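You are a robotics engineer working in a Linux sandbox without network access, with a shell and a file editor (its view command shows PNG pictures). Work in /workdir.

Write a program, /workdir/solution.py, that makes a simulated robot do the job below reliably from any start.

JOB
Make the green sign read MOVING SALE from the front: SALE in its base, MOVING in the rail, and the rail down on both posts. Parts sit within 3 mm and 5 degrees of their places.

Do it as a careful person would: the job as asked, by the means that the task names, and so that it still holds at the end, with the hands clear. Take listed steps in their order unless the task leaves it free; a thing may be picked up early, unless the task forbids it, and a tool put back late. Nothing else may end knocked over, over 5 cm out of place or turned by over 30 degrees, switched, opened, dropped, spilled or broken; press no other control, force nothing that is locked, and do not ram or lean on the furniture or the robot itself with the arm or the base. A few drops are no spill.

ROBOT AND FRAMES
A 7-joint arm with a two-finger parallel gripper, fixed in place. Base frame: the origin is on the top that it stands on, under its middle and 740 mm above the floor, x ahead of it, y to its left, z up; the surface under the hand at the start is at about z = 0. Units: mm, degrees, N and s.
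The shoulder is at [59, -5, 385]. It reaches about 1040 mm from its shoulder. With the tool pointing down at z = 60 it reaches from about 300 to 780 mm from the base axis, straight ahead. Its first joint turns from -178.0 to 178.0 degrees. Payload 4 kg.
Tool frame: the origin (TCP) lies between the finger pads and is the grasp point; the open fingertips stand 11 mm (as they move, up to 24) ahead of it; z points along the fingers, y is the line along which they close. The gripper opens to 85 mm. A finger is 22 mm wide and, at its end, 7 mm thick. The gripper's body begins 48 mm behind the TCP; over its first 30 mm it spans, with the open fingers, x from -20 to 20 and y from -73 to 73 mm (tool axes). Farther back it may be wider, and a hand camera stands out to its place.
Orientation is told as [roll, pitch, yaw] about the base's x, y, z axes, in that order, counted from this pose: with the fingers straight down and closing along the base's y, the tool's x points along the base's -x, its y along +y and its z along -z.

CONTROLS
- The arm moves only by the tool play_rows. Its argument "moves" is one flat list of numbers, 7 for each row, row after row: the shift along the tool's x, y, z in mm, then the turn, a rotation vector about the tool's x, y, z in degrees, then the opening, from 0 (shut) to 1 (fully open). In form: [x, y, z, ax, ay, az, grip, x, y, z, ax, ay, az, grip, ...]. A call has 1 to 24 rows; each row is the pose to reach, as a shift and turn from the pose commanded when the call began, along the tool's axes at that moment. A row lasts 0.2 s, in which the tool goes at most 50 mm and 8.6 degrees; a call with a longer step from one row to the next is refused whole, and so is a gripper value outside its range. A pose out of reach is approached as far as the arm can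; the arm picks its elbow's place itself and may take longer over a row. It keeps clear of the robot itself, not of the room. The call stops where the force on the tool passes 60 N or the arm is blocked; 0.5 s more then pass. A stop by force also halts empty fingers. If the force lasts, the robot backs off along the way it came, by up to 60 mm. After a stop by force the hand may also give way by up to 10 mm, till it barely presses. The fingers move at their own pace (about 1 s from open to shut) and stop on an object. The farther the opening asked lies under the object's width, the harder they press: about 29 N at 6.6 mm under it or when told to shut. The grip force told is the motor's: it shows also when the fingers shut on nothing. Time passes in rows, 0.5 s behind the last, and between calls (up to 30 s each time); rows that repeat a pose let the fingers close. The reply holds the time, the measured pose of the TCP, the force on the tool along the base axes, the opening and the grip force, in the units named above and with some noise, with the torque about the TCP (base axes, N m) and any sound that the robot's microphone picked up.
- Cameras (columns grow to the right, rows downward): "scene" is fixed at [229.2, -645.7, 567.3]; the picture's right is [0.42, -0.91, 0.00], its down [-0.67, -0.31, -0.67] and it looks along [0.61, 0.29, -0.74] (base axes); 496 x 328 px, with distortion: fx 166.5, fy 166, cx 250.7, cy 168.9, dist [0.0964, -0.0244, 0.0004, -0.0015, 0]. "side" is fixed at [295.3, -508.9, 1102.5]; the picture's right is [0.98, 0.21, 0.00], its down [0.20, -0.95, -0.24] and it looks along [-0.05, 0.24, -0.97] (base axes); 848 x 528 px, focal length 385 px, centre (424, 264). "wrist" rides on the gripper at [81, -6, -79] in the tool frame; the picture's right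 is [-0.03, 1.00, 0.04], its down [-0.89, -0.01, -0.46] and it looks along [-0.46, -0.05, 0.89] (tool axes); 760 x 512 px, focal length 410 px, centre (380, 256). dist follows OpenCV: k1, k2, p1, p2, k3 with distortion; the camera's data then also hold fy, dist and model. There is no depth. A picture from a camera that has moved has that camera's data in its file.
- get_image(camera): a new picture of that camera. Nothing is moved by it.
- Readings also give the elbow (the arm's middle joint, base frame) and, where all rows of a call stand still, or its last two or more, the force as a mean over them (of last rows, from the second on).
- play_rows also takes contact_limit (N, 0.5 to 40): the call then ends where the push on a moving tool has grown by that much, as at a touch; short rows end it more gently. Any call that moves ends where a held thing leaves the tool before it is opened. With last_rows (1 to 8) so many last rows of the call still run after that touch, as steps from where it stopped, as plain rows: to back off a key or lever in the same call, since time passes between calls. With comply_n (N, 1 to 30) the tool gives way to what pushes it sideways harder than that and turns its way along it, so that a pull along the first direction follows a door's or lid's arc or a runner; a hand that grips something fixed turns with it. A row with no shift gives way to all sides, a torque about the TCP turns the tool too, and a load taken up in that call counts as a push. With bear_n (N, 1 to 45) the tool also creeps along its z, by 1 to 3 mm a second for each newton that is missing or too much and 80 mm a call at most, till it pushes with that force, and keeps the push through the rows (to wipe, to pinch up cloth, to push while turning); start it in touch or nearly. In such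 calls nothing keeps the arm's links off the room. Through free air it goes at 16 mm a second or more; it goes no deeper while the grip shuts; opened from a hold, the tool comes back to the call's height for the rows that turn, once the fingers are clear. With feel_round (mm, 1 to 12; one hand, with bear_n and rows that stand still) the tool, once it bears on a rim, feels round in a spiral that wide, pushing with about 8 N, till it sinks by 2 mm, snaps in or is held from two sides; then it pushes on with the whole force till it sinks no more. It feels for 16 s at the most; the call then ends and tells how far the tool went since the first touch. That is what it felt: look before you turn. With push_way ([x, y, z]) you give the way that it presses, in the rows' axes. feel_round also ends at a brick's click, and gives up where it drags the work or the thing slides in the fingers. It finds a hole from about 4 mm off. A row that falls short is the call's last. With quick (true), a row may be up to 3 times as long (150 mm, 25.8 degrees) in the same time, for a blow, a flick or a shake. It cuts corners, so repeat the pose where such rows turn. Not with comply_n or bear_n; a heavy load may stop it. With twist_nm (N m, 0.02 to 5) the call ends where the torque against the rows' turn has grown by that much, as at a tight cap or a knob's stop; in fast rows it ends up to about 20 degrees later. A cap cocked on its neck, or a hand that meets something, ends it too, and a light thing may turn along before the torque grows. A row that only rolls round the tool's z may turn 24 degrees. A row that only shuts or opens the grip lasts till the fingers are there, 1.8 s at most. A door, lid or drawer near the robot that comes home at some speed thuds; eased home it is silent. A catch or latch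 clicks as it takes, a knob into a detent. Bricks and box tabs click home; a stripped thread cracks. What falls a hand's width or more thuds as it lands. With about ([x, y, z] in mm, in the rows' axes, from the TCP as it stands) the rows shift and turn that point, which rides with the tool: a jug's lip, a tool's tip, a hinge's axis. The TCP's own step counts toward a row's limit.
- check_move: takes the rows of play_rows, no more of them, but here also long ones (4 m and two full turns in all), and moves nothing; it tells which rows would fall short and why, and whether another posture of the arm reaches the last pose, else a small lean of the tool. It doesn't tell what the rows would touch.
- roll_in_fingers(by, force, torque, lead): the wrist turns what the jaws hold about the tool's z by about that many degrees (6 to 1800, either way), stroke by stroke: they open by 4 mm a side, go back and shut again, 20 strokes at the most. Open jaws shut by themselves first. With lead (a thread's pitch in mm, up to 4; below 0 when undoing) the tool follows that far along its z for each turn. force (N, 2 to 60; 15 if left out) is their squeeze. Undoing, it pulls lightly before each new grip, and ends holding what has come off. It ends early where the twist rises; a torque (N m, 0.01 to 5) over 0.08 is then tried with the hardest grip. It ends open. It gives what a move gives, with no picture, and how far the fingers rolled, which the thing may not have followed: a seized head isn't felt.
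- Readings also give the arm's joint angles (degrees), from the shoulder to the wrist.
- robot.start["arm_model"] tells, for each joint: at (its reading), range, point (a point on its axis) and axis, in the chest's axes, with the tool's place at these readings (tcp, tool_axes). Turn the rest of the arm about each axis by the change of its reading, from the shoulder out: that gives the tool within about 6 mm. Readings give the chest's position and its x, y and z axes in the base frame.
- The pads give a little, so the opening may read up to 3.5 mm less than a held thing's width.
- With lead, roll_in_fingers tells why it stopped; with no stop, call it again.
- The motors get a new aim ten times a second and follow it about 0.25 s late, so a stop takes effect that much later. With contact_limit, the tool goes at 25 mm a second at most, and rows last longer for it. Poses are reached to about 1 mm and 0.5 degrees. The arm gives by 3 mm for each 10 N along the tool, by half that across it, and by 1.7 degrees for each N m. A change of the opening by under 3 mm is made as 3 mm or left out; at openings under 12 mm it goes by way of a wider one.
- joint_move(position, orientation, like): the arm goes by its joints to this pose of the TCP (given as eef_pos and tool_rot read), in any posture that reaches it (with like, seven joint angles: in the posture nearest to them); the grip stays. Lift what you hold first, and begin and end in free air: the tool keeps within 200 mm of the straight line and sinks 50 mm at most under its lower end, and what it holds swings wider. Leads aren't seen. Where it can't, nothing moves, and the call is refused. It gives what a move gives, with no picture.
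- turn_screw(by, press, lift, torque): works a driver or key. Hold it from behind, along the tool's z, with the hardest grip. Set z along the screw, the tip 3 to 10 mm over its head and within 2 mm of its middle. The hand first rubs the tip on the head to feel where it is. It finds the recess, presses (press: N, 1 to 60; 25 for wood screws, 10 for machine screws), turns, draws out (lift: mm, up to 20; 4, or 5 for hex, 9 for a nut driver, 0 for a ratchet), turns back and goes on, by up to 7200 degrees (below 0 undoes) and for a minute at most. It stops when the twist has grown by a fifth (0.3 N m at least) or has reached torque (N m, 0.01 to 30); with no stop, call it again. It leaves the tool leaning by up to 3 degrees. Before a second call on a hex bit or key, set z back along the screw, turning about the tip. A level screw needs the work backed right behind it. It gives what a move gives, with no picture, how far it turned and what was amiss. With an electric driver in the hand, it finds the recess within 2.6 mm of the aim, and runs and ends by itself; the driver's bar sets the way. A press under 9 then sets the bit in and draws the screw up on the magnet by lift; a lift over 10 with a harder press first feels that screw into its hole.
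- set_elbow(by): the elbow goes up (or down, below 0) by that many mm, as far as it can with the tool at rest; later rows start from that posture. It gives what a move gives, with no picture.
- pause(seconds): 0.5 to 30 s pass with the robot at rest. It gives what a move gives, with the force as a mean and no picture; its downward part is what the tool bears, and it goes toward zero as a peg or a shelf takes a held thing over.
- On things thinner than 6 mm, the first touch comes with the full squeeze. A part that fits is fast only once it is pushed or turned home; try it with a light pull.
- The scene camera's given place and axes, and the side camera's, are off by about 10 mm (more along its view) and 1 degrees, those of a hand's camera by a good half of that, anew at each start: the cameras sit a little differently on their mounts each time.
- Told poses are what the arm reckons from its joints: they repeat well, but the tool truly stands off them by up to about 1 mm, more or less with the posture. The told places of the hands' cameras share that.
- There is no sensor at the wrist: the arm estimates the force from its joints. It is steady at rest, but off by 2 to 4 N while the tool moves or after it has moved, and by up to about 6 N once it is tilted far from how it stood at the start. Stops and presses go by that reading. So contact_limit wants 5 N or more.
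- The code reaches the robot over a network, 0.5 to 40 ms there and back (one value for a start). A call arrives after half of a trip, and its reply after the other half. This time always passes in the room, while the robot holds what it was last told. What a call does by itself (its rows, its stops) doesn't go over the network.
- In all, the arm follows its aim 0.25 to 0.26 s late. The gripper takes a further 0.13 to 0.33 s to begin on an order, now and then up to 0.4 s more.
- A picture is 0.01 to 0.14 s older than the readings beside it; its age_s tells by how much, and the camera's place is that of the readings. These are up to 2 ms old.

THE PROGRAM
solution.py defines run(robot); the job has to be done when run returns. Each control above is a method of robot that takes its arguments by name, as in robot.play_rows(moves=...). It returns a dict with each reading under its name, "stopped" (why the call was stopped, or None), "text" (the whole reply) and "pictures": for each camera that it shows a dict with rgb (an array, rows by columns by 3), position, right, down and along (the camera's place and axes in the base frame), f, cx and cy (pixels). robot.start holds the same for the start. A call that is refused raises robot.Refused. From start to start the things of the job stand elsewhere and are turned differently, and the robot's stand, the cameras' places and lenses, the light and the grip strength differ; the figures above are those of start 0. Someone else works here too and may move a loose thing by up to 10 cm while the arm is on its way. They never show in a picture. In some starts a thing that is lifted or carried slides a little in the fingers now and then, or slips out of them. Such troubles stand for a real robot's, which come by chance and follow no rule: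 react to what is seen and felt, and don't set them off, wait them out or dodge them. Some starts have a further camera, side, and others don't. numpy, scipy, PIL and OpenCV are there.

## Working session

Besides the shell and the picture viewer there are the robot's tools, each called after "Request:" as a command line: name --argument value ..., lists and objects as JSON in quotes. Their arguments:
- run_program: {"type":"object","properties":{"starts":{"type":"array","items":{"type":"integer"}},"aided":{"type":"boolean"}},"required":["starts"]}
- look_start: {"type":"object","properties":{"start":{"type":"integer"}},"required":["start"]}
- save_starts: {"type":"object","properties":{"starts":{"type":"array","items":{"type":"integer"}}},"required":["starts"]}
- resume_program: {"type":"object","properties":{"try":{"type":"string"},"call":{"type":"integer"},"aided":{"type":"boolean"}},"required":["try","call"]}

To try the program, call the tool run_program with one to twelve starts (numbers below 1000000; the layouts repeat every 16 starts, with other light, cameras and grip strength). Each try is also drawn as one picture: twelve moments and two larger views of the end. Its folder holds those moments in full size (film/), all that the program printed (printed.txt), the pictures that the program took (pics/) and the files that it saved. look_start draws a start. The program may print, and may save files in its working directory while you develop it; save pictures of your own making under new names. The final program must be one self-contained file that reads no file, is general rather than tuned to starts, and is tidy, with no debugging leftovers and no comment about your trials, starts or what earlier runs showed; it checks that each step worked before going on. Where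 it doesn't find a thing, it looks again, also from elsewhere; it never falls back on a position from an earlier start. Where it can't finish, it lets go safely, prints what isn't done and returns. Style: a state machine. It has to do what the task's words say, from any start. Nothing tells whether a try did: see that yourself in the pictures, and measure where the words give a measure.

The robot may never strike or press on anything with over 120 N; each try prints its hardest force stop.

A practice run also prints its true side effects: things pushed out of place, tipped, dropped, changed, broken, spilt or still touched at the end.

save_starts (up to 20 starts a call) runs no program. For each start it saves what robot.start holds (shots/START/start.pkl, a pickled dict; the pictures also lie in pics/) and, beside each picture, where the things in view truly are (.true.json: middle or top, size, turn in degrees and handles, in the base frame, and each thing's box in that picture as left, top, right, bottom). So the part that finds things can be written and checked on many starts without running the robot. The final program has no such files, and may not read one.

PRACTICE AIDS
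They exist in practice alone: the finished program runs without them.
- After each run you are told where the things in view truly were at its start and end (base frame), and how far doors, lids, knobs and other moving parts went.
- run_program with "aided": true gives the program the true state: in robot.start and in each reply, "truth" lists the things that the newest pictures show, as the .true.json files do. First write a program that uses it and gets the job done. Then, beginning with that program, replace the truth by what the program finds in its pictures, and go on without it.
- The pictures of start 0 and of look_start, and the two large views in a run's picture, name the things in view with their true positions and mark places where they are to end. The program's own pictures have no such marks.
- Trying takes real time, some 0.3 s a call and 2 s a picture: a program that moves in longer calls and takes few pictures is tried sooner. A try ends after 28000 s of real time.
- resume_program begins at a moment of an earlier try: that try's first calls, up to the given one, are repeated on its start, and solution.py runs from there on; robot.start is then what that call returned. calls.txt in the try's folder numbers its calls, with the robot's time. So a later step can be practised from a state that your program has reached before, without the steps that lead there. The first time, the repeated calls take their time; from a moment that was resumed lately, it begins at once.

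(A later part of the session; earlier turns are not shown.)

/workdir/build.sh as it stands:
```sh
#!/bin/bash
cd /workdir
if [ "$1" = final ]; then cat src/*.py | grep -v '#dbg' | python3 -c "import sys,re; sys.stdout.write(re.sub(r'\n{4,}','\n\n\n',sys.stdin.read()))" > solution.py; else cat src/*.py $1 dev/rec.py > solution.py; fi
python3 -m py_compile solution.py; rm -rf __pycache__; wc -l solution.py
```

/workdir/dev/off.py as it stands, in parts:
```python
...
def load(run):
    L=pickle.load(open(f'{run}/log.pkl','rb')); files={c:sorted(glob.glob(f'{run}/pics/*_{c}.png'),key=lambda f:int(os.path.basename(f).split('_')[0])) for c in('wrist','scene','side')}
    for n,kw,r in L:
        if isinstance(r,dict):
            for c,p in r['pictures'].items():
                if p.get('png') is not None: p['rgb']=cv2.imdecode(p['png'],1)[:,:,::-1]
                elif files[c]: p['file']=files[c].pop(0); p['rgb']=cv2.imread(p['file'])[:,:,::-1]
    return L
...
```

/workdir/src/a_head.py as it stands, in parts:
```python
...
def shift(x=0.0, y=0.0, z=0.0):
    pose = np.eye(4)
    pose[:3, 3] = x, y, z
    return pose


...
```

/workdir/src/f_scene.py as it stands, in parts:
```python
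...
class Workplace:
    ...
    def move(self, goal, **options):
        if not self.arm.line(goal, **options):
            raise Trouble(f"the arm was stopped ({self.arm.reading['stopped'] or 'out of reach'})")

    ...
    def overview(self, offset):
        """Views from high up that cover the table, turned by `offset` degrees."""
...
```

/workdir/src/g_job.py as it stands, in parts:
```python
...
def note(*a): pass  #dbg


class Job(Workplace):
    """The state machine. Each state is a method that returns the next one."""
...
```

```bash
cd /workdir && cat src/f_scene.py src/g_job.py; cat dev/rec.py dev/off.py
```

```text
# ---------------------------------------------------------------- the workplace

STAND = np.array([[(-110, -138, 62), (128, 232, 104)], [(-105, -105, 0), (105, 105, 62)],
                  [(5, -55, 100), (115, 55, 450)], [(-110, 120, 100), (-15, 220, 1200)]], float)
ON_TABLE = (15.0, 15.0, 0.6, 0.05, 0.05, 8.0)


class Tile(Body):
    """A letter tile. It stands in a holder's slot, or has none while it is held or lies about."""

    def __init__(self, scale):
        super().__init__(tile_shape(), np.eye(4), scale)
        self.letter = self.holder = self.slot = None
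        self.backwards = False

    def put(self, holder, slot, backwards):
        self.holder, self.slot, self.backwards = holder, slot, backwards
        holder.tiles[slot] = self

    def take(self):
        if self.holder:
            self.holder.tiles[self.slot] = None
        self.holder = self.slot = None

    def seated_pose(self):
        return self.holder.seat(self.slot) @ turn(Z * 180.0 * self.backwards)


class Workplace:
    """The robot among the parts: what stands where, and how to move and look without touching it."""

    def __init__(self, robot):
        self.arm = Arm(robot)
        self.eye = Eye(self.arm)
        self.stand = Body(Shape(), np.eye(4))
        self.stand.shape.boxes = STAND
        self.base = self.rail = None
        self.racks, self.tiles = [], []
        self.table, self.scale = 0.0, 0.97
        self.load = self.grip = None

    def holders(self):
        return [body for body in (self.base, self.rail, *self.racks) if body and body is not self.load]

    def in_view(self):
        """All that can hide something from the camera."""
        return [self.stand, *self.holders()] + [self.load] * bool(self.load)

    def obstacles(self):
        table = np.array([[(-2000, -2000, self.table - 50), (2000, 2000, self.table)]])
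        return [(np.eye(4), table)] + [(body.pose, body.boxes()) for body in (self.stand, *self.holders())]

    def hand(self, pose, gap=None):
        solids = [(pose, hand_boxes(self.arm.gap if gap is None else gap))]
        return solids + [(pose @ self.grip, self.load.boxes())] if self.load else solids

    def clear_between(self, start, goal, margin):
        way = inv(start) @ goal
        poses = [start @ shift(*way[:3, 3] * part) @ turn(turn_of(way) * part) for part in np.linspace(0.0, 1.0, 9)]
        return all(self.arm.strain(pose) < np.inf and clearance(self.hand(pose), self.obstacles()) > margin
                   for pose in poses)

    def aloft(self, pose):
        """The pose, raised till the hand and its load are well over all parts."""
        tops = [self.table + PIN_TOP] + [body.pose[2, 3] + body.boxes()[:, 1, 2].max() for body in self.holders()]
        middles, axes, halves = placed_boxes(self.hand(pose))
        lowest = np.min(middles[:, 2] - (np.abs(axes[:, :, 2]) * halves).sum(axis=1))
        return self.arm.from_polar(self.arm.polar(shift(z=max(0.0, max(tops) + 45.0 - lowest)) @ pose))

    def move(self, goal, **options):
        if not self.arm.line(goal, **options):
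            raise Trouble(f"the arm was stopped ({self.arm.reading['stopped'] or 'out of reach'})")

    def travel(self, goal):
        """Go to a pose: straight if it is near and the way is free, else over all parts."""
        arm = self.arm
        distance, angle = difference(arm.aim, goal)
        same_way = abs(arm.polar(goal)[5] - arm.polar(arm.aim)[5]) < 40.0
        if not (distance < 160.0 and angle < 30.0 and same_way and self.clear_between(arm.aim, goal, 8.0)):
            if difference(arm.aim, self.aloft(arm.aim))[0] > 5.0:
                self.move(self.aloft(arm.aim))
            if not arm.swing(self.aloft(goal)):
                raise Trouble(f"the arm was stopped ({arm.reading['stopped']})")
        self.move(goal, settle=1)

    def look(self):
        view = self.eye.look()
        if self.load:
            self.load.pose = view.tool @ self.grip
        return view

    def viewpoint(self, points, stations):
        """The easiest tool pose that shows the points from one of the camera places; earlier places are preferred."""
        arm, lens = self.arm, View(self.eye, self.arm.robot.start["pictures"]["wrist"], FULL_GAP)
        bearing, spin_now = heading(points.mean(axis=0) - arm.shoulder), arm.polar(arm.aim)[5]
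        options = []
        for lean_x, lean_y, spin in grid([-30, -15, 0, 15, 30], np.arange(-60, 31, 15), np.arange(-160, 161, 20)):
            attitude = arm.from_polar([bearing, 0.0, 0.0, lean_x, lean_y, spin])
            for rank, station in enumerate(stations):
                lens.tool = shift(*station - (attitude @ self.eye.mount)[:3, 3]) @ attitude
                off_centre = np.abs(lens.project(points) / lens.centre - 1.0).max()
                if off_centre < 0.93:
                    effort = np.hypot(lean_x, lean_y) / 40.0 + abs(spin - spin_now) / 150.0 + arm.strain(lens.tool)
                    options.append((0.7 * rank + effort + off_centre, lens.tool))
        for cost, lens.tool in sorted(options, key=lambda option: option[0]):
            if (cost < np.inf and lens.shows(points, margin=5.0).all()
                    and clearance(self.hand(lens.tool, FULL_GAP), self.obstacles()) > 25.0):
                return lens.tool
        return None

    def look_at(self, points, stations):
        """A view of the points from one of the camera places, or None if the arm reaches none."""
        pose = self.viewpoint(points, stations)
        if pose is None:
            return None
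        self.travel(pose)
        return self.look()

    def overview(self, offset):
        """Views from high up that cover the table, turned by `offset` degrees."""
        arm, views = self.arm, []
        side = -1.0 if arm.polar(arm.aim)[0] < 0 else 1.0
        slant = angle_between(self.eye.mount[:3, 2], Z)
        for bearing, pitch in ((72, 7), (24, 7), (-24, 7), (-72, 7), (-48, -17), (48, -17)):
            self.travel(arm.from_polar([side * bearing + offset, 315.0, 480.0, 0.0, -slant - pitch, 0.0]))
            views.append(self.look())
        return views

    def find_sign(self, views):
        paint, found = PaintMap(views, "green", self.table + 18.0), []
        for shape in (base_shape(), rail_shape()):
            _, x, y, yaw = paint.best_rectangle(shape.size[0] * self.scale, shape.size[1] * self.scale)
            found.append(Body(shape, flat_pose(x, y, self.table, yaw), self.scale))
            paint.erase(found[-1], 15.0)
        return found

    def find_racks(self, views):
        paint, racks = PaintMap(views, "wood", self.table + 14.0), []
        while sum(len(rack.tiles) for rack in racks) < len(LETTERS):
            sizes = {count: paint.best_rectangle(count * RACK_CELL[0] * self.scale, RACK_CELL[1] * self.scale)
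                     for count in (2, 3)}
            count = max(sizes, key=lambda count: sizes[count][0] * np.sqrt(count))
            _, x, y, yaw = sizes[count]
            racks.append(Body(rack_shape(count), flat_pose(x, y, self.table, yaw), self.scale))
            paint.erase(racks[-1], 12.0)
        return racks


# ---------------------------------------------------------------- the job

TILE_GAP, RAIL_GAP = 36.0, 62.0
HOVER = 75.0
FEEL_STEPS = [(0, 0), (1.6, 0), (-1.6, 0), (0, 1.4), (0, -1.4), (3.2, 0), (-3.2, 0),
              (1.6, 1.4), (-1.6, 1.4), (1.6, -1.4), (-1.6, -1.4), (4.8, 0), (-4.8, 0)]


def note(*a): pass  #dbg


class Job(Workplace):
    """The state machine. Each state is a method that returns the next one."""

    def survey(self):
        views = self.overview(0.0)
        find_white(views)
        find_fingers(views)
        self.base, self.rail = self.find_sign(views)
        if calibrate(views, [self.base, self.rail], self.in_view()) < 0.6:
            raise Trouble("the sign's base and rail were not found")
        self.scale, self.table = self.base.scale, self.base.pose[2, 3]
        self.racks, self.tiles = self.find_racks(views), []
        for rack in self.racks:
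            for slot in range(len(rack.tiles)):
                self.tiles.append(Tile(self.scale))
                self.tiles[-1].put(rack, slot, False)
        if min(fit(rack, views, self.in_view(), ON_TABLE, (14, 8, 4)) for rack in self.racks) < 0.5:
            raise Trouble("the racks were not found")
        self.views = views
        return self.find_front

    def find_front(self):
        sides = [self.base.pose, self.base.pose @ HALF_TURN]
        stations = [(0, -150, 260), (0, -120, 250), (60, -120, 250), (-60, -120, 250), (0, -100, 240)]
        views = [self.look_at(apply(side, grid([-70, 0, 70], [-50], [15])), apply(side, stations)) for side in sides]
        q = calibrate(self.views + views, self.holders(), self.in_view())
        self.scale, self.table = self.base.scale, self.base.pose[2, 3]
        for tile in self.tiles:
            tile.scale = self.scale
        sides = [self.base.pose, self.base.pose @ HALF_TURN]
        shares = [printed_share(view, side, self.scale, self.in_view()) for view, side in zip(views, sides)]
        note('front', q, shares, self.scale, self.table, self.eye.mount[:3, 3], views[0].focal)  #dbg
        if not abs(shares[0] - shares[1]) > 0.08:
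            raise Trouble("the sign's front was not made out")
        self.base.pose = sides[int(np.argmax(shares))]
        return self.read_letters

    def read_letters(self):
        scores = {}
        stations = [(0, -115, 225), (0, -85, 220), (70, -100, 220), (-70, -100, 220), (130, -80, 200), (-130, -80, 200)]
        for toward in (1.0, -1.0):
            for rack in sorted(self.racks, key=lambda rack: toward * heading(rack.pose[:3, 3])):
                if all(tile in scores for tile in rack.tiles):
                    continue
                backwards = toward * rack.pose[:3, 1] @ self.base.pose[:3, 1] > 0
                side, half = rack.pose @ turn(Z * 180.0 * backwards), rack.shape.size[0] / 2.0 - 10.0
                view = self.look_at(apply(side, grid(np.linspace(-half, half, 5), [-6], [25, 80])), apply(side, stations))
                self.confirm(rack, view)
                for tile in rack.tiles:
                    ink, seen = face_ink(view, rack.seat(tile.slot) @ turn(Z * 180.0 * backwards), self.scale, self.in_view())
                    if seen.mean() > 0.8 and ink.mean() > 0.04 and likeness(ink).max() > 0.7:
                        scores[tile], tile.backwards = likeness(ink), backwards
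        rows, columns = linear_sum_assignment(list(scores.values()), maximize=True)
        for row, column in zip(rows, columns):
            list(scores)[row].letter = LETTERS[column]
        note([(t.letter, round(float(s[LETTERS.index(t.letter)]), 2)) for t, s in scores.items()])  #dbg
        return self.choose

    def confirm(self, body, view, spreads=(3.0, 3.0, 0.6, 0.05, 0.05, 2.0), outline=(8, 4)):
        before = body.pose
        q = fit(body, [view], self.in_view(), spreads, outline)
        note('  confirm', body.shape.size[0], '%.2f' % q, (inv(before) @ body.pose)[:3, 3], turn_of(inv(before) @ body.pose))  #dbg
        if q < 0.55:
            body.pose = before
            raise Trouble("a part is no longer where it was")

    def choose(self):
        for holder, word in ((self.base, BASE_WORD), (self.rail, RAIL_WORD)):
            if holder is self.rail and difference(self.rail.pose, self.rail_place())[0] > 3.0:
                return self.fetch_rail
            for slot, letter in enumerate(word):
                if not holder.tiles[slot]:
                    self.tile = next(tile for tile in self.tiles if tile.letter == letter)
                    self.target = holder, slot
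                    return self.fetch_tile
        return None

    def rail_place(self):
        return self.base.pose @ shift(z=POST_SHOULDER * self.scale)

    def best_grasp(self, grasps, poses, gap):
        """Of (cost, tool pose in a part's frame), the easiest that is reachable and free at all the part's poses."""
        options = []
        for cost, grasp in grasps:
            tools = [shift(z=lift) @ pose @ grasp for pose in poses for lift in (0.0, HOVER)]
            cost += sum(self.arm.strain(tool) for tool in tools) / 2.0
            if cost < np.inf:
                room = min(clearance([(tool, hand_boxes(gap))], self.obstacles()) for tool in tools)
                if room > 1.0:
                    options.append((cost + max(0.0, 8.0 - room) / 4.0, grasp))
        if not options:
            raise Trouble("no grasp is within reach")
        note('  grasp cost', min(o[0] for o in options), len(options))  #dbg
        return min(options, key=lambda option: option[0])[1]

    def fetch_tile(self):
        tile, (holder, slot), arm = self.tile, self.target, self.arm
        grasps = [((lean / 20.0) ** 2, shift(z=TILE_SIZE[2] * self.scale - 12.0) @ turn(Z * side) @ DOWN @ turn(Y * lean) @ shift(z=-9.0))
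                  for side, lean in grid([0, 180], np.arange(-45, 46, 5))]
        grasp = self.best_grasp(grasps, [tile.seated_pose(), holder.seat(slot)], TILE_GAP)
        note('TILE', tile.letter, arm.reading['time_s'], arm.joints(tile.seated_pose() @ grasp), arm.joints(holder.seat(slot) @ grasp), 'lean', np.degrees(np.arcsin(grasp[2, 0])))  #dbg
        self.travel(shift(z=HOVER) @ tile.seated_pose() @ grasp)
        self.confirm(tile.holder, self.look())
        arm.set_fingers(TILE_GAP)
        self.move(shift(z=35.0) @ tile.seated_pose() @ grasp)
        self.move(tile.seated_pose() @ grasp, step=5.0, contact_limit=8.0)
        arm.set_fingers(0.0)
        if abs(arm.gap - TILE_SIZE[1] * self.scale) > 4.0:
            raise Trouble("the fingers missed the tile")
        view = self.look()
        tile.pose = tile.seated_pose()
        tile.take()
        self.load, self.grip = tile, inv(view.tool) @ tile.pose
        self.measure_load(view, (2.0, 2.0, 0.15, 0.3, 0.1, 0.3))
        self.move(shift(z=20.0) @ arm.aim, step=7.0)
        self.move(shift(z=HOVER - 20.0) @ arm.aim)
        return self.seat_tile

    def measure_load(self, view, spreads):
        before = self.grip
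        q = fit(self.load, [view], self.holders(), spreads, edges=(10, 6, 4, 3), margin=0.0)
        self.grip = inv(view.tool) @ self.load.pose
        note('  load %.2f' % q, (inv(before) @ self.grip)[:3, 3], turn_of(inv(before) @ self.grip), 'y', round(self.grip[1, 3], 2), self.arm.gap)  #dbg

    def seat_tile(self):
        tile, (holder, slot), arm = self.tile, self.target, self.arm
        self.travel(shift(z=HOVER + 10.0) @ holder.seat(slot) @ inv(self.grip))
        view = self.look()
        self.confirm(holder, view)
        grip = self.grip
        self.measure_load(view, (3.0, 0.1, 3.0, 0.1, 3.0, 0.1))
        if difference(grip, self.grip)[0] < 1.5:
            self.grip = grip
        self.lower_into(holder.seat(slot), TENON_SIZE[2] * self.scale)
        view = self.look()  #dbg
        self.measure_load(view, (3.0, 0.1, 3.0, 0.1, 3.0, 0.1))  #dbg
        arm.set_fingers(TILE_GAP)
        self.load = None
        tile.put(holder, slot, False)
        self.move(shift(z=HOVER) @ arm.aim, step=25.0)
        arm.set_fingers(FULL_GAP)
        return self.choose

    def lower_into(self, place, depth):
        arm = self.arm
        for x, y in FEEL_STEPS:
            home = place @ shift(x, y) @ inv(self.grip)
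            self.move(shift(z=depth + 4.0) @ home, step=15.0, settle=1)
            arm.line(shift(z=-3.0) @ home, step=1.8, contact_limit=6.0)
            height = (arm.pose @ self.grip)[2, 3] - place[2, 3]
            note('  lower', x, y, (inv(place) @ arm.pose @ self.grip)[:3, 3], place[:3, :3].T @ arm.force, bool(arm.reading['stopped']))  #dbg
            if height < 3.0:
                return
        raise Trouble("the part does not go in")

    def fetch_rail(self):
        rail, arm = self.rail, self.arm
        if rail.pose[:3, 0] @ self.base.pose[:3, 0] < 0:
            rail.pose = rail.pose @ HALF_TURN
        grasps = [((lean / 20.0) ** 2, shift(z=5.0 + 11.0 * abs(np.sin(np.radians(lean)))) @ turn(Z * side) @ DOWN @ turn(Y * lean) @ shift(z=-fingertip(33.0)))
                  for side, lean in grid([0, 180], np.arange(-45, 46, 5))]
        grasp = self.best_grasp(grasps, [rail.pose, self.rail_place()], RAIL_GAP)
        note('RAIL', arm.reading['time_s'], arm.joints(rail.pose @ grasp), 'lean', np.degrees(np.arcsin(grasp[2, 0])))  #dbg
        self.travel(shift(z=HOVER) @ rail.pose @ grasp)
        self.confirm(rail, self.look())
        arm.set_fingers(RAIL_GAP)
        self.move(shift(z=30.0) @ rail.pose @ grasp)
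        self.move(rail.pose @ grasp, step=5.0, contact_limit=8.0)
        arm.set_fingers(0.0)
        if abs(arm.gap - RAIL_SIZE[1] * self.scale) > 4.0:
            raise Trouble("the fingers missed the rail")
        view = self.look()
        self.load, self.grip = rail, inv(view.tool) @ rail.pose
        self.measure_load(view, (2.0, 2.0, 0.3, 0.1, 0.1, 1.0))
        self.move(shift(z=12.0) @ arm.aim, step=4.0)
        rise = self.table + PIN_TOP + 20.0 - (arm.aim @ self.grip)[2, 3]
        for x, y in sorted(grid(np.arange(-200, 201, 20), np.arange(-100, 101, 20)), key=norm):
            out = arm.aim @ self.grip @ shift(x, y) @ inv(self.grip)
            if self.clear_between(out, shift(z=rise) @ out, 8.0) and self.clear_between(arm.aim, out, 3.0):
                break
        else:
            raise Trouble("the rail cannot be lifted out")
        note('  out', x, y)  #dbg
        self.move(out, step=20.0)
        self.move(shift(z=rise) @ out, step=25.0)
        return self.seat_rail

    def seat_rail(self):
        arm, depth = self.arm, (PIN_TOP - POST_SHOULDER) * self.scale
        self.move(shift(z=depth + 20.0) @ self.rail_place() @ inv(self.grip), step=25.0, settle=2)
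        view = self.look()
        self.measure_load(view, (3.0, 0.3, 3.0, 0.1, 3.0, 0.3))
        self.confirm(self.base, view, outline=())
        self.lower_into(self.rail_place(), depth)
        arm.set_fingers(RAIL_GAP)
        self.load = None
        self.rail.pose = self.rail_place()
        self.move(shift(z=HOVER) @ arm.aim, step=25.0)
        arm.set_fingers(FULL_GAP)
        return self.choose


def run(robot):
    job = Job(robot)
    state = job.survey
    while state:
        state = state()


# ---- development recorder
import pickle as _pickle, time as _time, traceback as _tb
np.set_printoptions(precision=2, suppress=True, linewidth=170)
_REC=[]
class _Rec:
    def __init__(s, robot):
        s._r=robot; s.start=robot.start; s.Refused=robot.Refused; s._log=[('start',{},s._pack(robot.start))]
    def _pack(s,r):
        r=dict(r); r['pictures']={c:{**p,'rgb':None} for c,p in r.get('pictures',{}).items()}; return r
    def __getattr__(s,name):
        def call(**kw):
            try: r=getattr(s._r,name)(**kw)
            except s.Refused as e:
                s._log.append((name,kw,str(e))); note('      >> REFUSED',name,e); raise
            s._log.append((name,kw,s._pack(r)))
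            x=[l for l in r['text'].split('\n') if not l.startswith(_KNOWN)]
            if x: note('      >>',' | '.join(x)[:200])
            return r
        return call
_run=run
def run(robot):
    r=_Rec(robot); _REC.append(r); t=_time.time()
    try: _run(r)
    finally:
        _pickle.dump(r._log,open('log.pkl','wb')); print('real %.0f s cpu %.0f s'%(_time.time()-t,_time.process_time()))
_KNOWN=('time_s','eef_pos','tool_rot','force','mean force','wrist_torque','finger_gap','grip_force','joint angles','elbow','joints allow','chest ','taken')
_out=open('notes.txt','w')
def note(*a):
    print(len(_REC[0]._log)-1,*[round(float(x),3) if isinstance(x,(float,np.floating)) else x for x in a],file=_out,flush=True)
"""offline helpers"""
import pickle,glob,json,sys,os,time
for _f in sorted(glob.glob('/workdir/src/*.py')): exec(compile(open(_f).read(),_f,'exec'))
np.set_printoptions(precision=2, suppress=True, linewidth=170)
def load(run):
    L=pickle.load(open(f'{run}/log.pkl','rb')); files={c:sorted(glob.glob(f'{run}/pics/*_{c}.png'),key=lambda f:int(os.path.basename(f).split('_')[0])) for c in('wrist','scene','side')}
    for n,kw,r in L:
        if isinstance(r,dict):
            for c,p in r['pictures'].items():
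                if p.get('png') is not None: p['rgb']=cv2.imdecode(p['png'],1)[:,:,::-1]
                elif files[c]: p['file']=files[c].pop(0); p['rgb']=cv2.imread(p['file'])[:,:,::-1]
    return L
def views_of(run):
    L=load(run)
    class R: start=L[0][2]
    arm=Arm(R); eye=Eye(arm); V=[]; gap=85; T={}
    for n,kw,r in L:
        if not isinstance(r,dict): continue
        gap=r.get('finger_gap',gap)
        if n=='get_image' and 'wrist' in r['pictures']:
            V.append(View(eye,r['pictures']['wrist'],gap)); V[-1].truth=r.get('truth')
        if len(V)<=8:
            for t in r.get('truth',[]): T[(t['name'],round(t['centre'][0]/5),round(t['centre'][1]/5))]=t
    return eye,V,list(T.values())
def draw(view,traces,k=1,img=None):
    im=cv2.resize(np.clip(view.image[:,:,::-1],0,255).astype(np.uint8),None,fx=k,fy=k,interpolation=cv2.INTER_CUBIC) if img is None else img
    for t in traces:
        if t.view is not view: continue
        px=t.pixels_of(t.edges['point']*t.body.scale); e=np.abs(((px-t.found)*t.normal).sum(1))
        for p,v,ee in zip(px,t.valid,e):
            cv2.circle(im,tuple(int(round(((c+.5)*k-.5)*8)) for c in p),7,(0,255,255) if v and ee<1 else (0,0,255),-1,cv2.LINE_AA,3)
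    return im
def mont(ims,n,out='/workdir/m.png',sc=1):
    ims=[cv2.resize(i,None,fx=sc,fy=sc,interpolation=cv2.INTER_AREA) for i in ims]
    while len(ims)%n: ims.append(ims[0]*0)
    cv2.imwrite(out,np.vstack([np.hstack(ims[i:i+n]) for i in range(0,len(ims),n)]))
```

View /workdir/start0/pics/000_side.png

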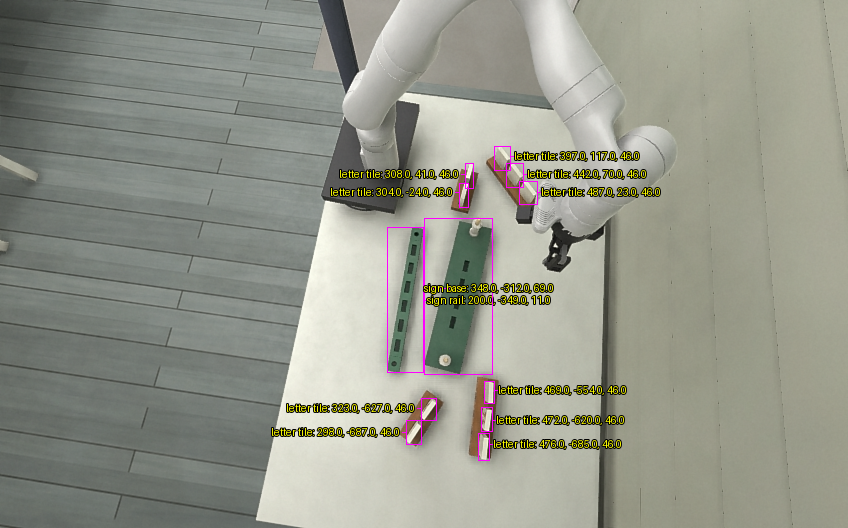

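```bash
cd /workdir && ls runs/012_start3 | head -20; ls shots/0 shots/0/pics; python3 -c "
import json
d=json.load(open('shots/0/pics/000_side.true.json'))
for t in (d if isinstance(d,list) else d.get('things',d)): print(t)
" | cut -c1-260 | head -30
```

```text
calls.txt
film
film.png
log.pkl
notes.txt
pics
printed.txt
solution.py
shots/0:
pics
start.pkl

shots/0/pics:
000_scene.json
000_scene.png
000_scene.true.json
000_side.json
000_side.png
000_side.true.json
000_wrist.json
000_wrist.png
000_wrist.true.json
{'name': 'sign rail', 'centre': [200.0, -349.0, 11.0], 'size': [416.0, 34.0, 22.0], 'yaw': -87.0, 'tilt': 0, 'foot_top_z': [0.0, 22.0], 'box': [387, 227, 423, 372]}
{'name': 'letter tile', 'centre': [472.0, -620.0, 46.0], 'size': [50.0, 12.0, 73.0], 'yaw': -89.0, 'tilt': 0, 'foot_top_z': [10.0, 83.0], 'box': [481, 407, 492, 431]}
{'name': 'letter tile', 'centre': [442.0, 70.0, 46.0], 'size': [50.0, 12.0, 73.0], 'yaw': 134.0, 'tilt': 0, 'foot_top_z': [10.0, 83.0], 'box': [506, 163, 523, 187]}
{'name': 'letter tile', 'centre': [308.0, 41.0, 46.0], 'size': [50.0, 12.0, 73.0], 'yaw': 87.0, 'tilt': 0, 'foot_top_z': [10.0, 83.0], 'box': [465, 163, 473, 188]}
{'name': 'letter tile', 'centre': [298.0, -687.0, 46.0], 'size': [50.0, 12.0, 73.0], 'yaw': 67.0, 'tilt': 0, 'foot_top_z': [10.0, 83.0], 'box': [406, 420, 421, 444]}
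{'name': 'letter tile', 'centre': [487.0, 23.0, 46.0], 'size': [50.0, 12.0, 73.0], 'yaw': 134.0, 'tilt': 0, 'foot_top_z': [10.0, 83.0], 'box': [519, 181, 537, 204]}
{'name': 'letter tile', 'centre': [304.0, -24.0, 46.0], 'size': [50.0, 12.0, 73.0], 'yaw': 87.0, 'tilt': 0, 'foot_top_z': [10.0, 83.0], 'box': [459, 183, 468, 207]}
{'name': 'letter tile', 'centre': [323.0, -627.0, 46.0], 'size': [50.0, 12.0, 73.0], 'yaw': -116.0, 'tilt': 0, 'foot_top_z': [10.0, 83.0], 'box': [421, 398, 436, 420]}
{'name': 'letter tile', 'centre': [476.0, -685.0, 46.0], 'size': [50.0, 12.0, 73.0], 'yaw': 93.0, 'tilt': 0, 'foot_top_z': [10.0, 83.0], 'box': [478, 433, 489, 460]}
{'name': 'letter tile', 'centre': [469.0, -554.0, 46.0], 'size': [50.0, 12.0, 73.0], 'yaw': 97.0, 'tilt': 0, 'foot_top_z': [10.0, 83.0], 'box': [484, 381, 494, 403]}
{'name': 'letter tile', 'centre': [397.0, 117.0, 46.0], 'size': [50.0, 12.0, 73.0], 'yaw': 134.0, 'tilt': 0, 'foot_top_z': [10.0, 83.0], 'box': [494, 146, 510, 170]}
{'name': 'sign base', 'centre': [348.0, -312.0, 69.0], 'size': [426.0, 99.0, 138.0], 'yaw': -92.0, 'tilt': 0, 'foot_top_z': [0.0, 138.0], 'box': [424, 218, 492, 374]}
```

```bash
cd /workdir && cat > /tmp/a.py <<'E'
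exec(open('dev/off.py').read())
L=pickle.load(open('runs/012_start3/log.pkl','rb'))
for i in list(range(50,68))+list(range(130,140)):
    n,kw,r=L[i]
    t=[x['centre'] for x in r.get('truth',[]) if x['name']=='letter tile' and x['centre'][2]>50]
    print(i,n,len(kw.get('moves',[]))//7,r.get('time_s'),r.get('eef_pos'),r.get('tool_rot'),r.get('force'),r.get('finger_gap'),r.get('grip_force'),t)
print(L[63][2]['text'])
print(L[63][2].keys())
E
python3 /tmp/a.py
```

```text
50 play_rows 3 92.2 [196.1, -362.1, 149.6] [0.0, -4.9, 8.7] [2.0, 0.1, 0.7] 36.3 0.0 []
51 play_rows 1 92.9 [197.2, -361.6, 110.0] [0.1, -5.0, 8.7] [-0.2, -1.9, 0.6] 36.3 0.0 []
52 play_rows 7 94.8 [196.7, -361.7, 74.9] [0.1, -5.0, 8.7] [2.2, -2.1, 0.6] 36.3 0.0 []
53 play_rows 3 96.8 [196.8, -361.7, 74.9] [0.1, -5.0, 8.7] [2.2, -2.2, 0.6] 11.3 34.9 []
54 get_image 0 None None None None None None []
55 play_rows 3 97.9 [196.4, -361.6, 94.9] [0.0, -4.9, 8.7] [0.4, -1.4, -1.1] 11.3 34.6 [[197.0, -362.0, 63.0]]
56 play_rows 2 98.8 [196.6, -361.6, 150.4] [0.0, -4.9, 8.7] [0.8, -1.4, 0.3] 11.3 34.5 [[197.0, -361.0, 119.0]]
57 play_rows 3 99.9 [196.6, -362.3, 250.0] [0.0, -4.9, 8.7] [0.0, 0.0, 0.1] 11.3 35.0 [[197.0, -362.0, 219.0]]
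58 joint_move 0 104.1 [354.3, -227.4, 249.2] [-0.2, -1.4, 118.2] [0.0, -1.0, 1.8] 11.3 34.9 [[355.0, -229.0, 218.0]]
59 joint_move 0 108.3 [416.9, -40.1, 249.0] [0.2, -5.1, -132.5] [0.5, -1.3, -0.1] 11.3 34.2 [[416.0, -41.0, 218.0]]
60 play_rows 4 109.6 [417.5, -40.3, 167.2] [0.2, -5.1, -132.6] [0.7, 0.2, 0.9] 11.3 34.7 [[417.0, -41.0, 136.0]]
61 get_image 0 None None None None None None [[417.0, -41.0, 136.0]]
62 play_rows 6 111.3 [417.6, -40.8, 98.3] [0.2, -5.2, -132.6] [0.6, -0.8, 0.3] 11.3 34.8 [[417.0, -41.0, 67.0]]
63 play_rows 11 113.2 [417.7, -40.4, 91.5] [0.2, -5.1, -132.6] [1.2, -1.1, 1.2] 11.3 34.9 [[417.0, -41.0, 60.0]]
64 play_rows 2 114.2 [416.3, -42.2, 98.3] [-0.2, -4.8, -132.5] [0.7, -2.0, -0.3] 11.3 34.7 [[416.0, -42.0, 67.0]]
65 play_rows 11 117.1 [416.9, -41.4, 82.5] [-0.2, -4.8, -132.5] [1.6, -1.5, 1.4] 11.3 35.0 [[416.0, -42.0, 51.0]]
66 get_image 0 None None None None None None [[416.0, -42.0, 51.0]]
67 play_rows 3 118.7 [416.9, -41.4, 82.5] [-0.2, -4.8, -132.5] [1.4, -1.8, 0.9] 35.9 0.2 [[416.0, -42.0, 51.0]]
130 get_image 0 None None None None None None [[416.0, -41.0, 51.0], [381.0, -80.0, 51.0], [345.0, -119.0, 51.0], [310.0, -157.0, 136.0]]
131 play_rows 6 227.4 [313.0, -155.3, 97.7] [0.3, -24.8, -132.6] [1.7, -2.4, -0.9] 11.3 34.9 [[416.0, -41.0, 51.0], [381.0, -80.0, 51.0], [345.0, -119.0, 51.0], [311.0, -158.0, 67.0]]
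132 play_rows 11 229.3 [312.1, -156.1, 90.6] [0.3, -25.0, -132.6] [0.4, -2.7, 0.1] 11.3 35.2 [[416.0, -41.0, 51.0], [381.0, -80.0, 51.0], [345.0, -119.0, 51.0], [310.0, -159.0, 60.0]]
133 play_rows 2 230.2 [313.1, -155.9, 97.7] [0.3, -24.8, -132.6] [1.4, -2.6, -1.0] 11.3 34.9 [[416.0, -41.0, 51.0], [381.0, -80.0, 51.0], [345.0, -119.0, 51.0], [311.0, -158.0, 67.0]]
134 play_rows 11 232.1 [311.8, -156.8, 90.5] [0.3, -24.9, -132.6] [0.6, -2.7, 0.6] 11.3 34.5 [[416.0, -41.0, 51.0], [381.0, -80.0, 51.0], [345.0, -119.0, 51.0], [310.0, -159.0, 60.0]]
135 play_rows 2 233.0 [315.3, -153.6, 97.4] [-0.1, -24.8, -132.0] [0.8, -1.5, -0.8] 11.3 35.1 [[416.0, -41.0, 51.0], [381.0, -80.0, 51.0], [345.0, -119.0, 51.0], [313.0, -156.0, 67.0]]
136 play_rows 11 234.7 [315.1, -153.8, 93.1] [-0.1, -24.8, -132.0] [0.9, -1.5, 1.0] 11.3 35.1 [[416.0, -41.0, 51.0], [381.0, -80.0, 51.0], [345.0, -119.0, 51.0], [313.0, -156.0, 63.0]]
137 play_rows 2 235.6 [314.0, -156.5, 97.5] [0.4, -25.1, -132.7] [1.2, -1.3, 0.1] 11.3 35.1 [[416.0, -41.0, 51.0], [381.0, -80.0, 51.0], [345.0, -119.0, 51.0], [312.0, -159.0, 67.0]]
138 play_rows 11 237.4 [313.2, -156.6, 91.4] [0.3, -25.1, -132.7] [1.4, -1.6, 1.1] 11.3 35.0 [[416.0, -41.0, 51.0], [381.0, -80.0, 51.0], [345.0, -119.0, 51.0], [311.0, -159.0, 61.0]]
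139 play_rows 2 238.3 [313.5, -155.0, 97.3] [-0.1, -24.8, -132.0] [1.3, -1.5, 0.2] 11.3 34.6 [[416.0, -41.0, 51.0], [381.0, -80.0, 51.0], [345.0, -119.0, 51.0], [311.0, -157.0, 67.0]]
time_s: 113.2
eef_pos: [417.7, -40.4, 91.5]
tool_rot: [0.2, -5.1, -132.6]
force: [1.2, -1.1, 1.2]
wrist_torque: [0.33, 0.34, -0.14]
finger_gap: 11.3
grip_force: 34.9
joint angles: [-1.9, 41.7, 1.8, 120.5, 8.0, 21.2, 43.2]
elbow: [340.0, -15.0, 699.2]
joints allow a turn about the tool's z of: [290.0, -190.0]
chest position: [-0.1, 0.1, 385.0]
chest axes: [[1.0, 0.0, 0.0], [0.0, 1.0, 0.0], [0.0, 0.0, 1.0]]
stopped in row 7: the force on the tool changed by as much as was asked; the commanded pose now lies on the row's line, as far along as the tool got
dict_keys(['stopped', 'text', 'time_s', 'eef_pos', 'tool_rot', 'force', 'wrist_torque', 'finger_gap', 'grip_force', 'joint angles', 'elbow', "joints allow a turn about the tool's z of", 'chest position', 'chest axes', 'stopped in row 7', 'truth', 'pictures'])
```

```bash
cd /workdir && sed -i 's/step=1.8, contact_limit=6.0)/step=1.8, contact_limit=16.0)/' src/g_job.py && cat > dev/x_run.py <<'E'
def run(robot):
    job = Job(robot)
    state = job.survey
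    try:
        while state:
            state = state()
        print('DONE')
    except Exception as e:
        note('EXC', _tb.format_exc()); print('EXC', state.__name__, repr(e))
        robot.get_image(camera='scene')
        try:
            job.move(shift(z=60.0) @ job.arm.aim)
            job.overview(0.0)
        except Exception as e:
            note('EXC2', repr(e))
E
./build.sh dev/x_run.py
```

```text
1120 solution.py
```

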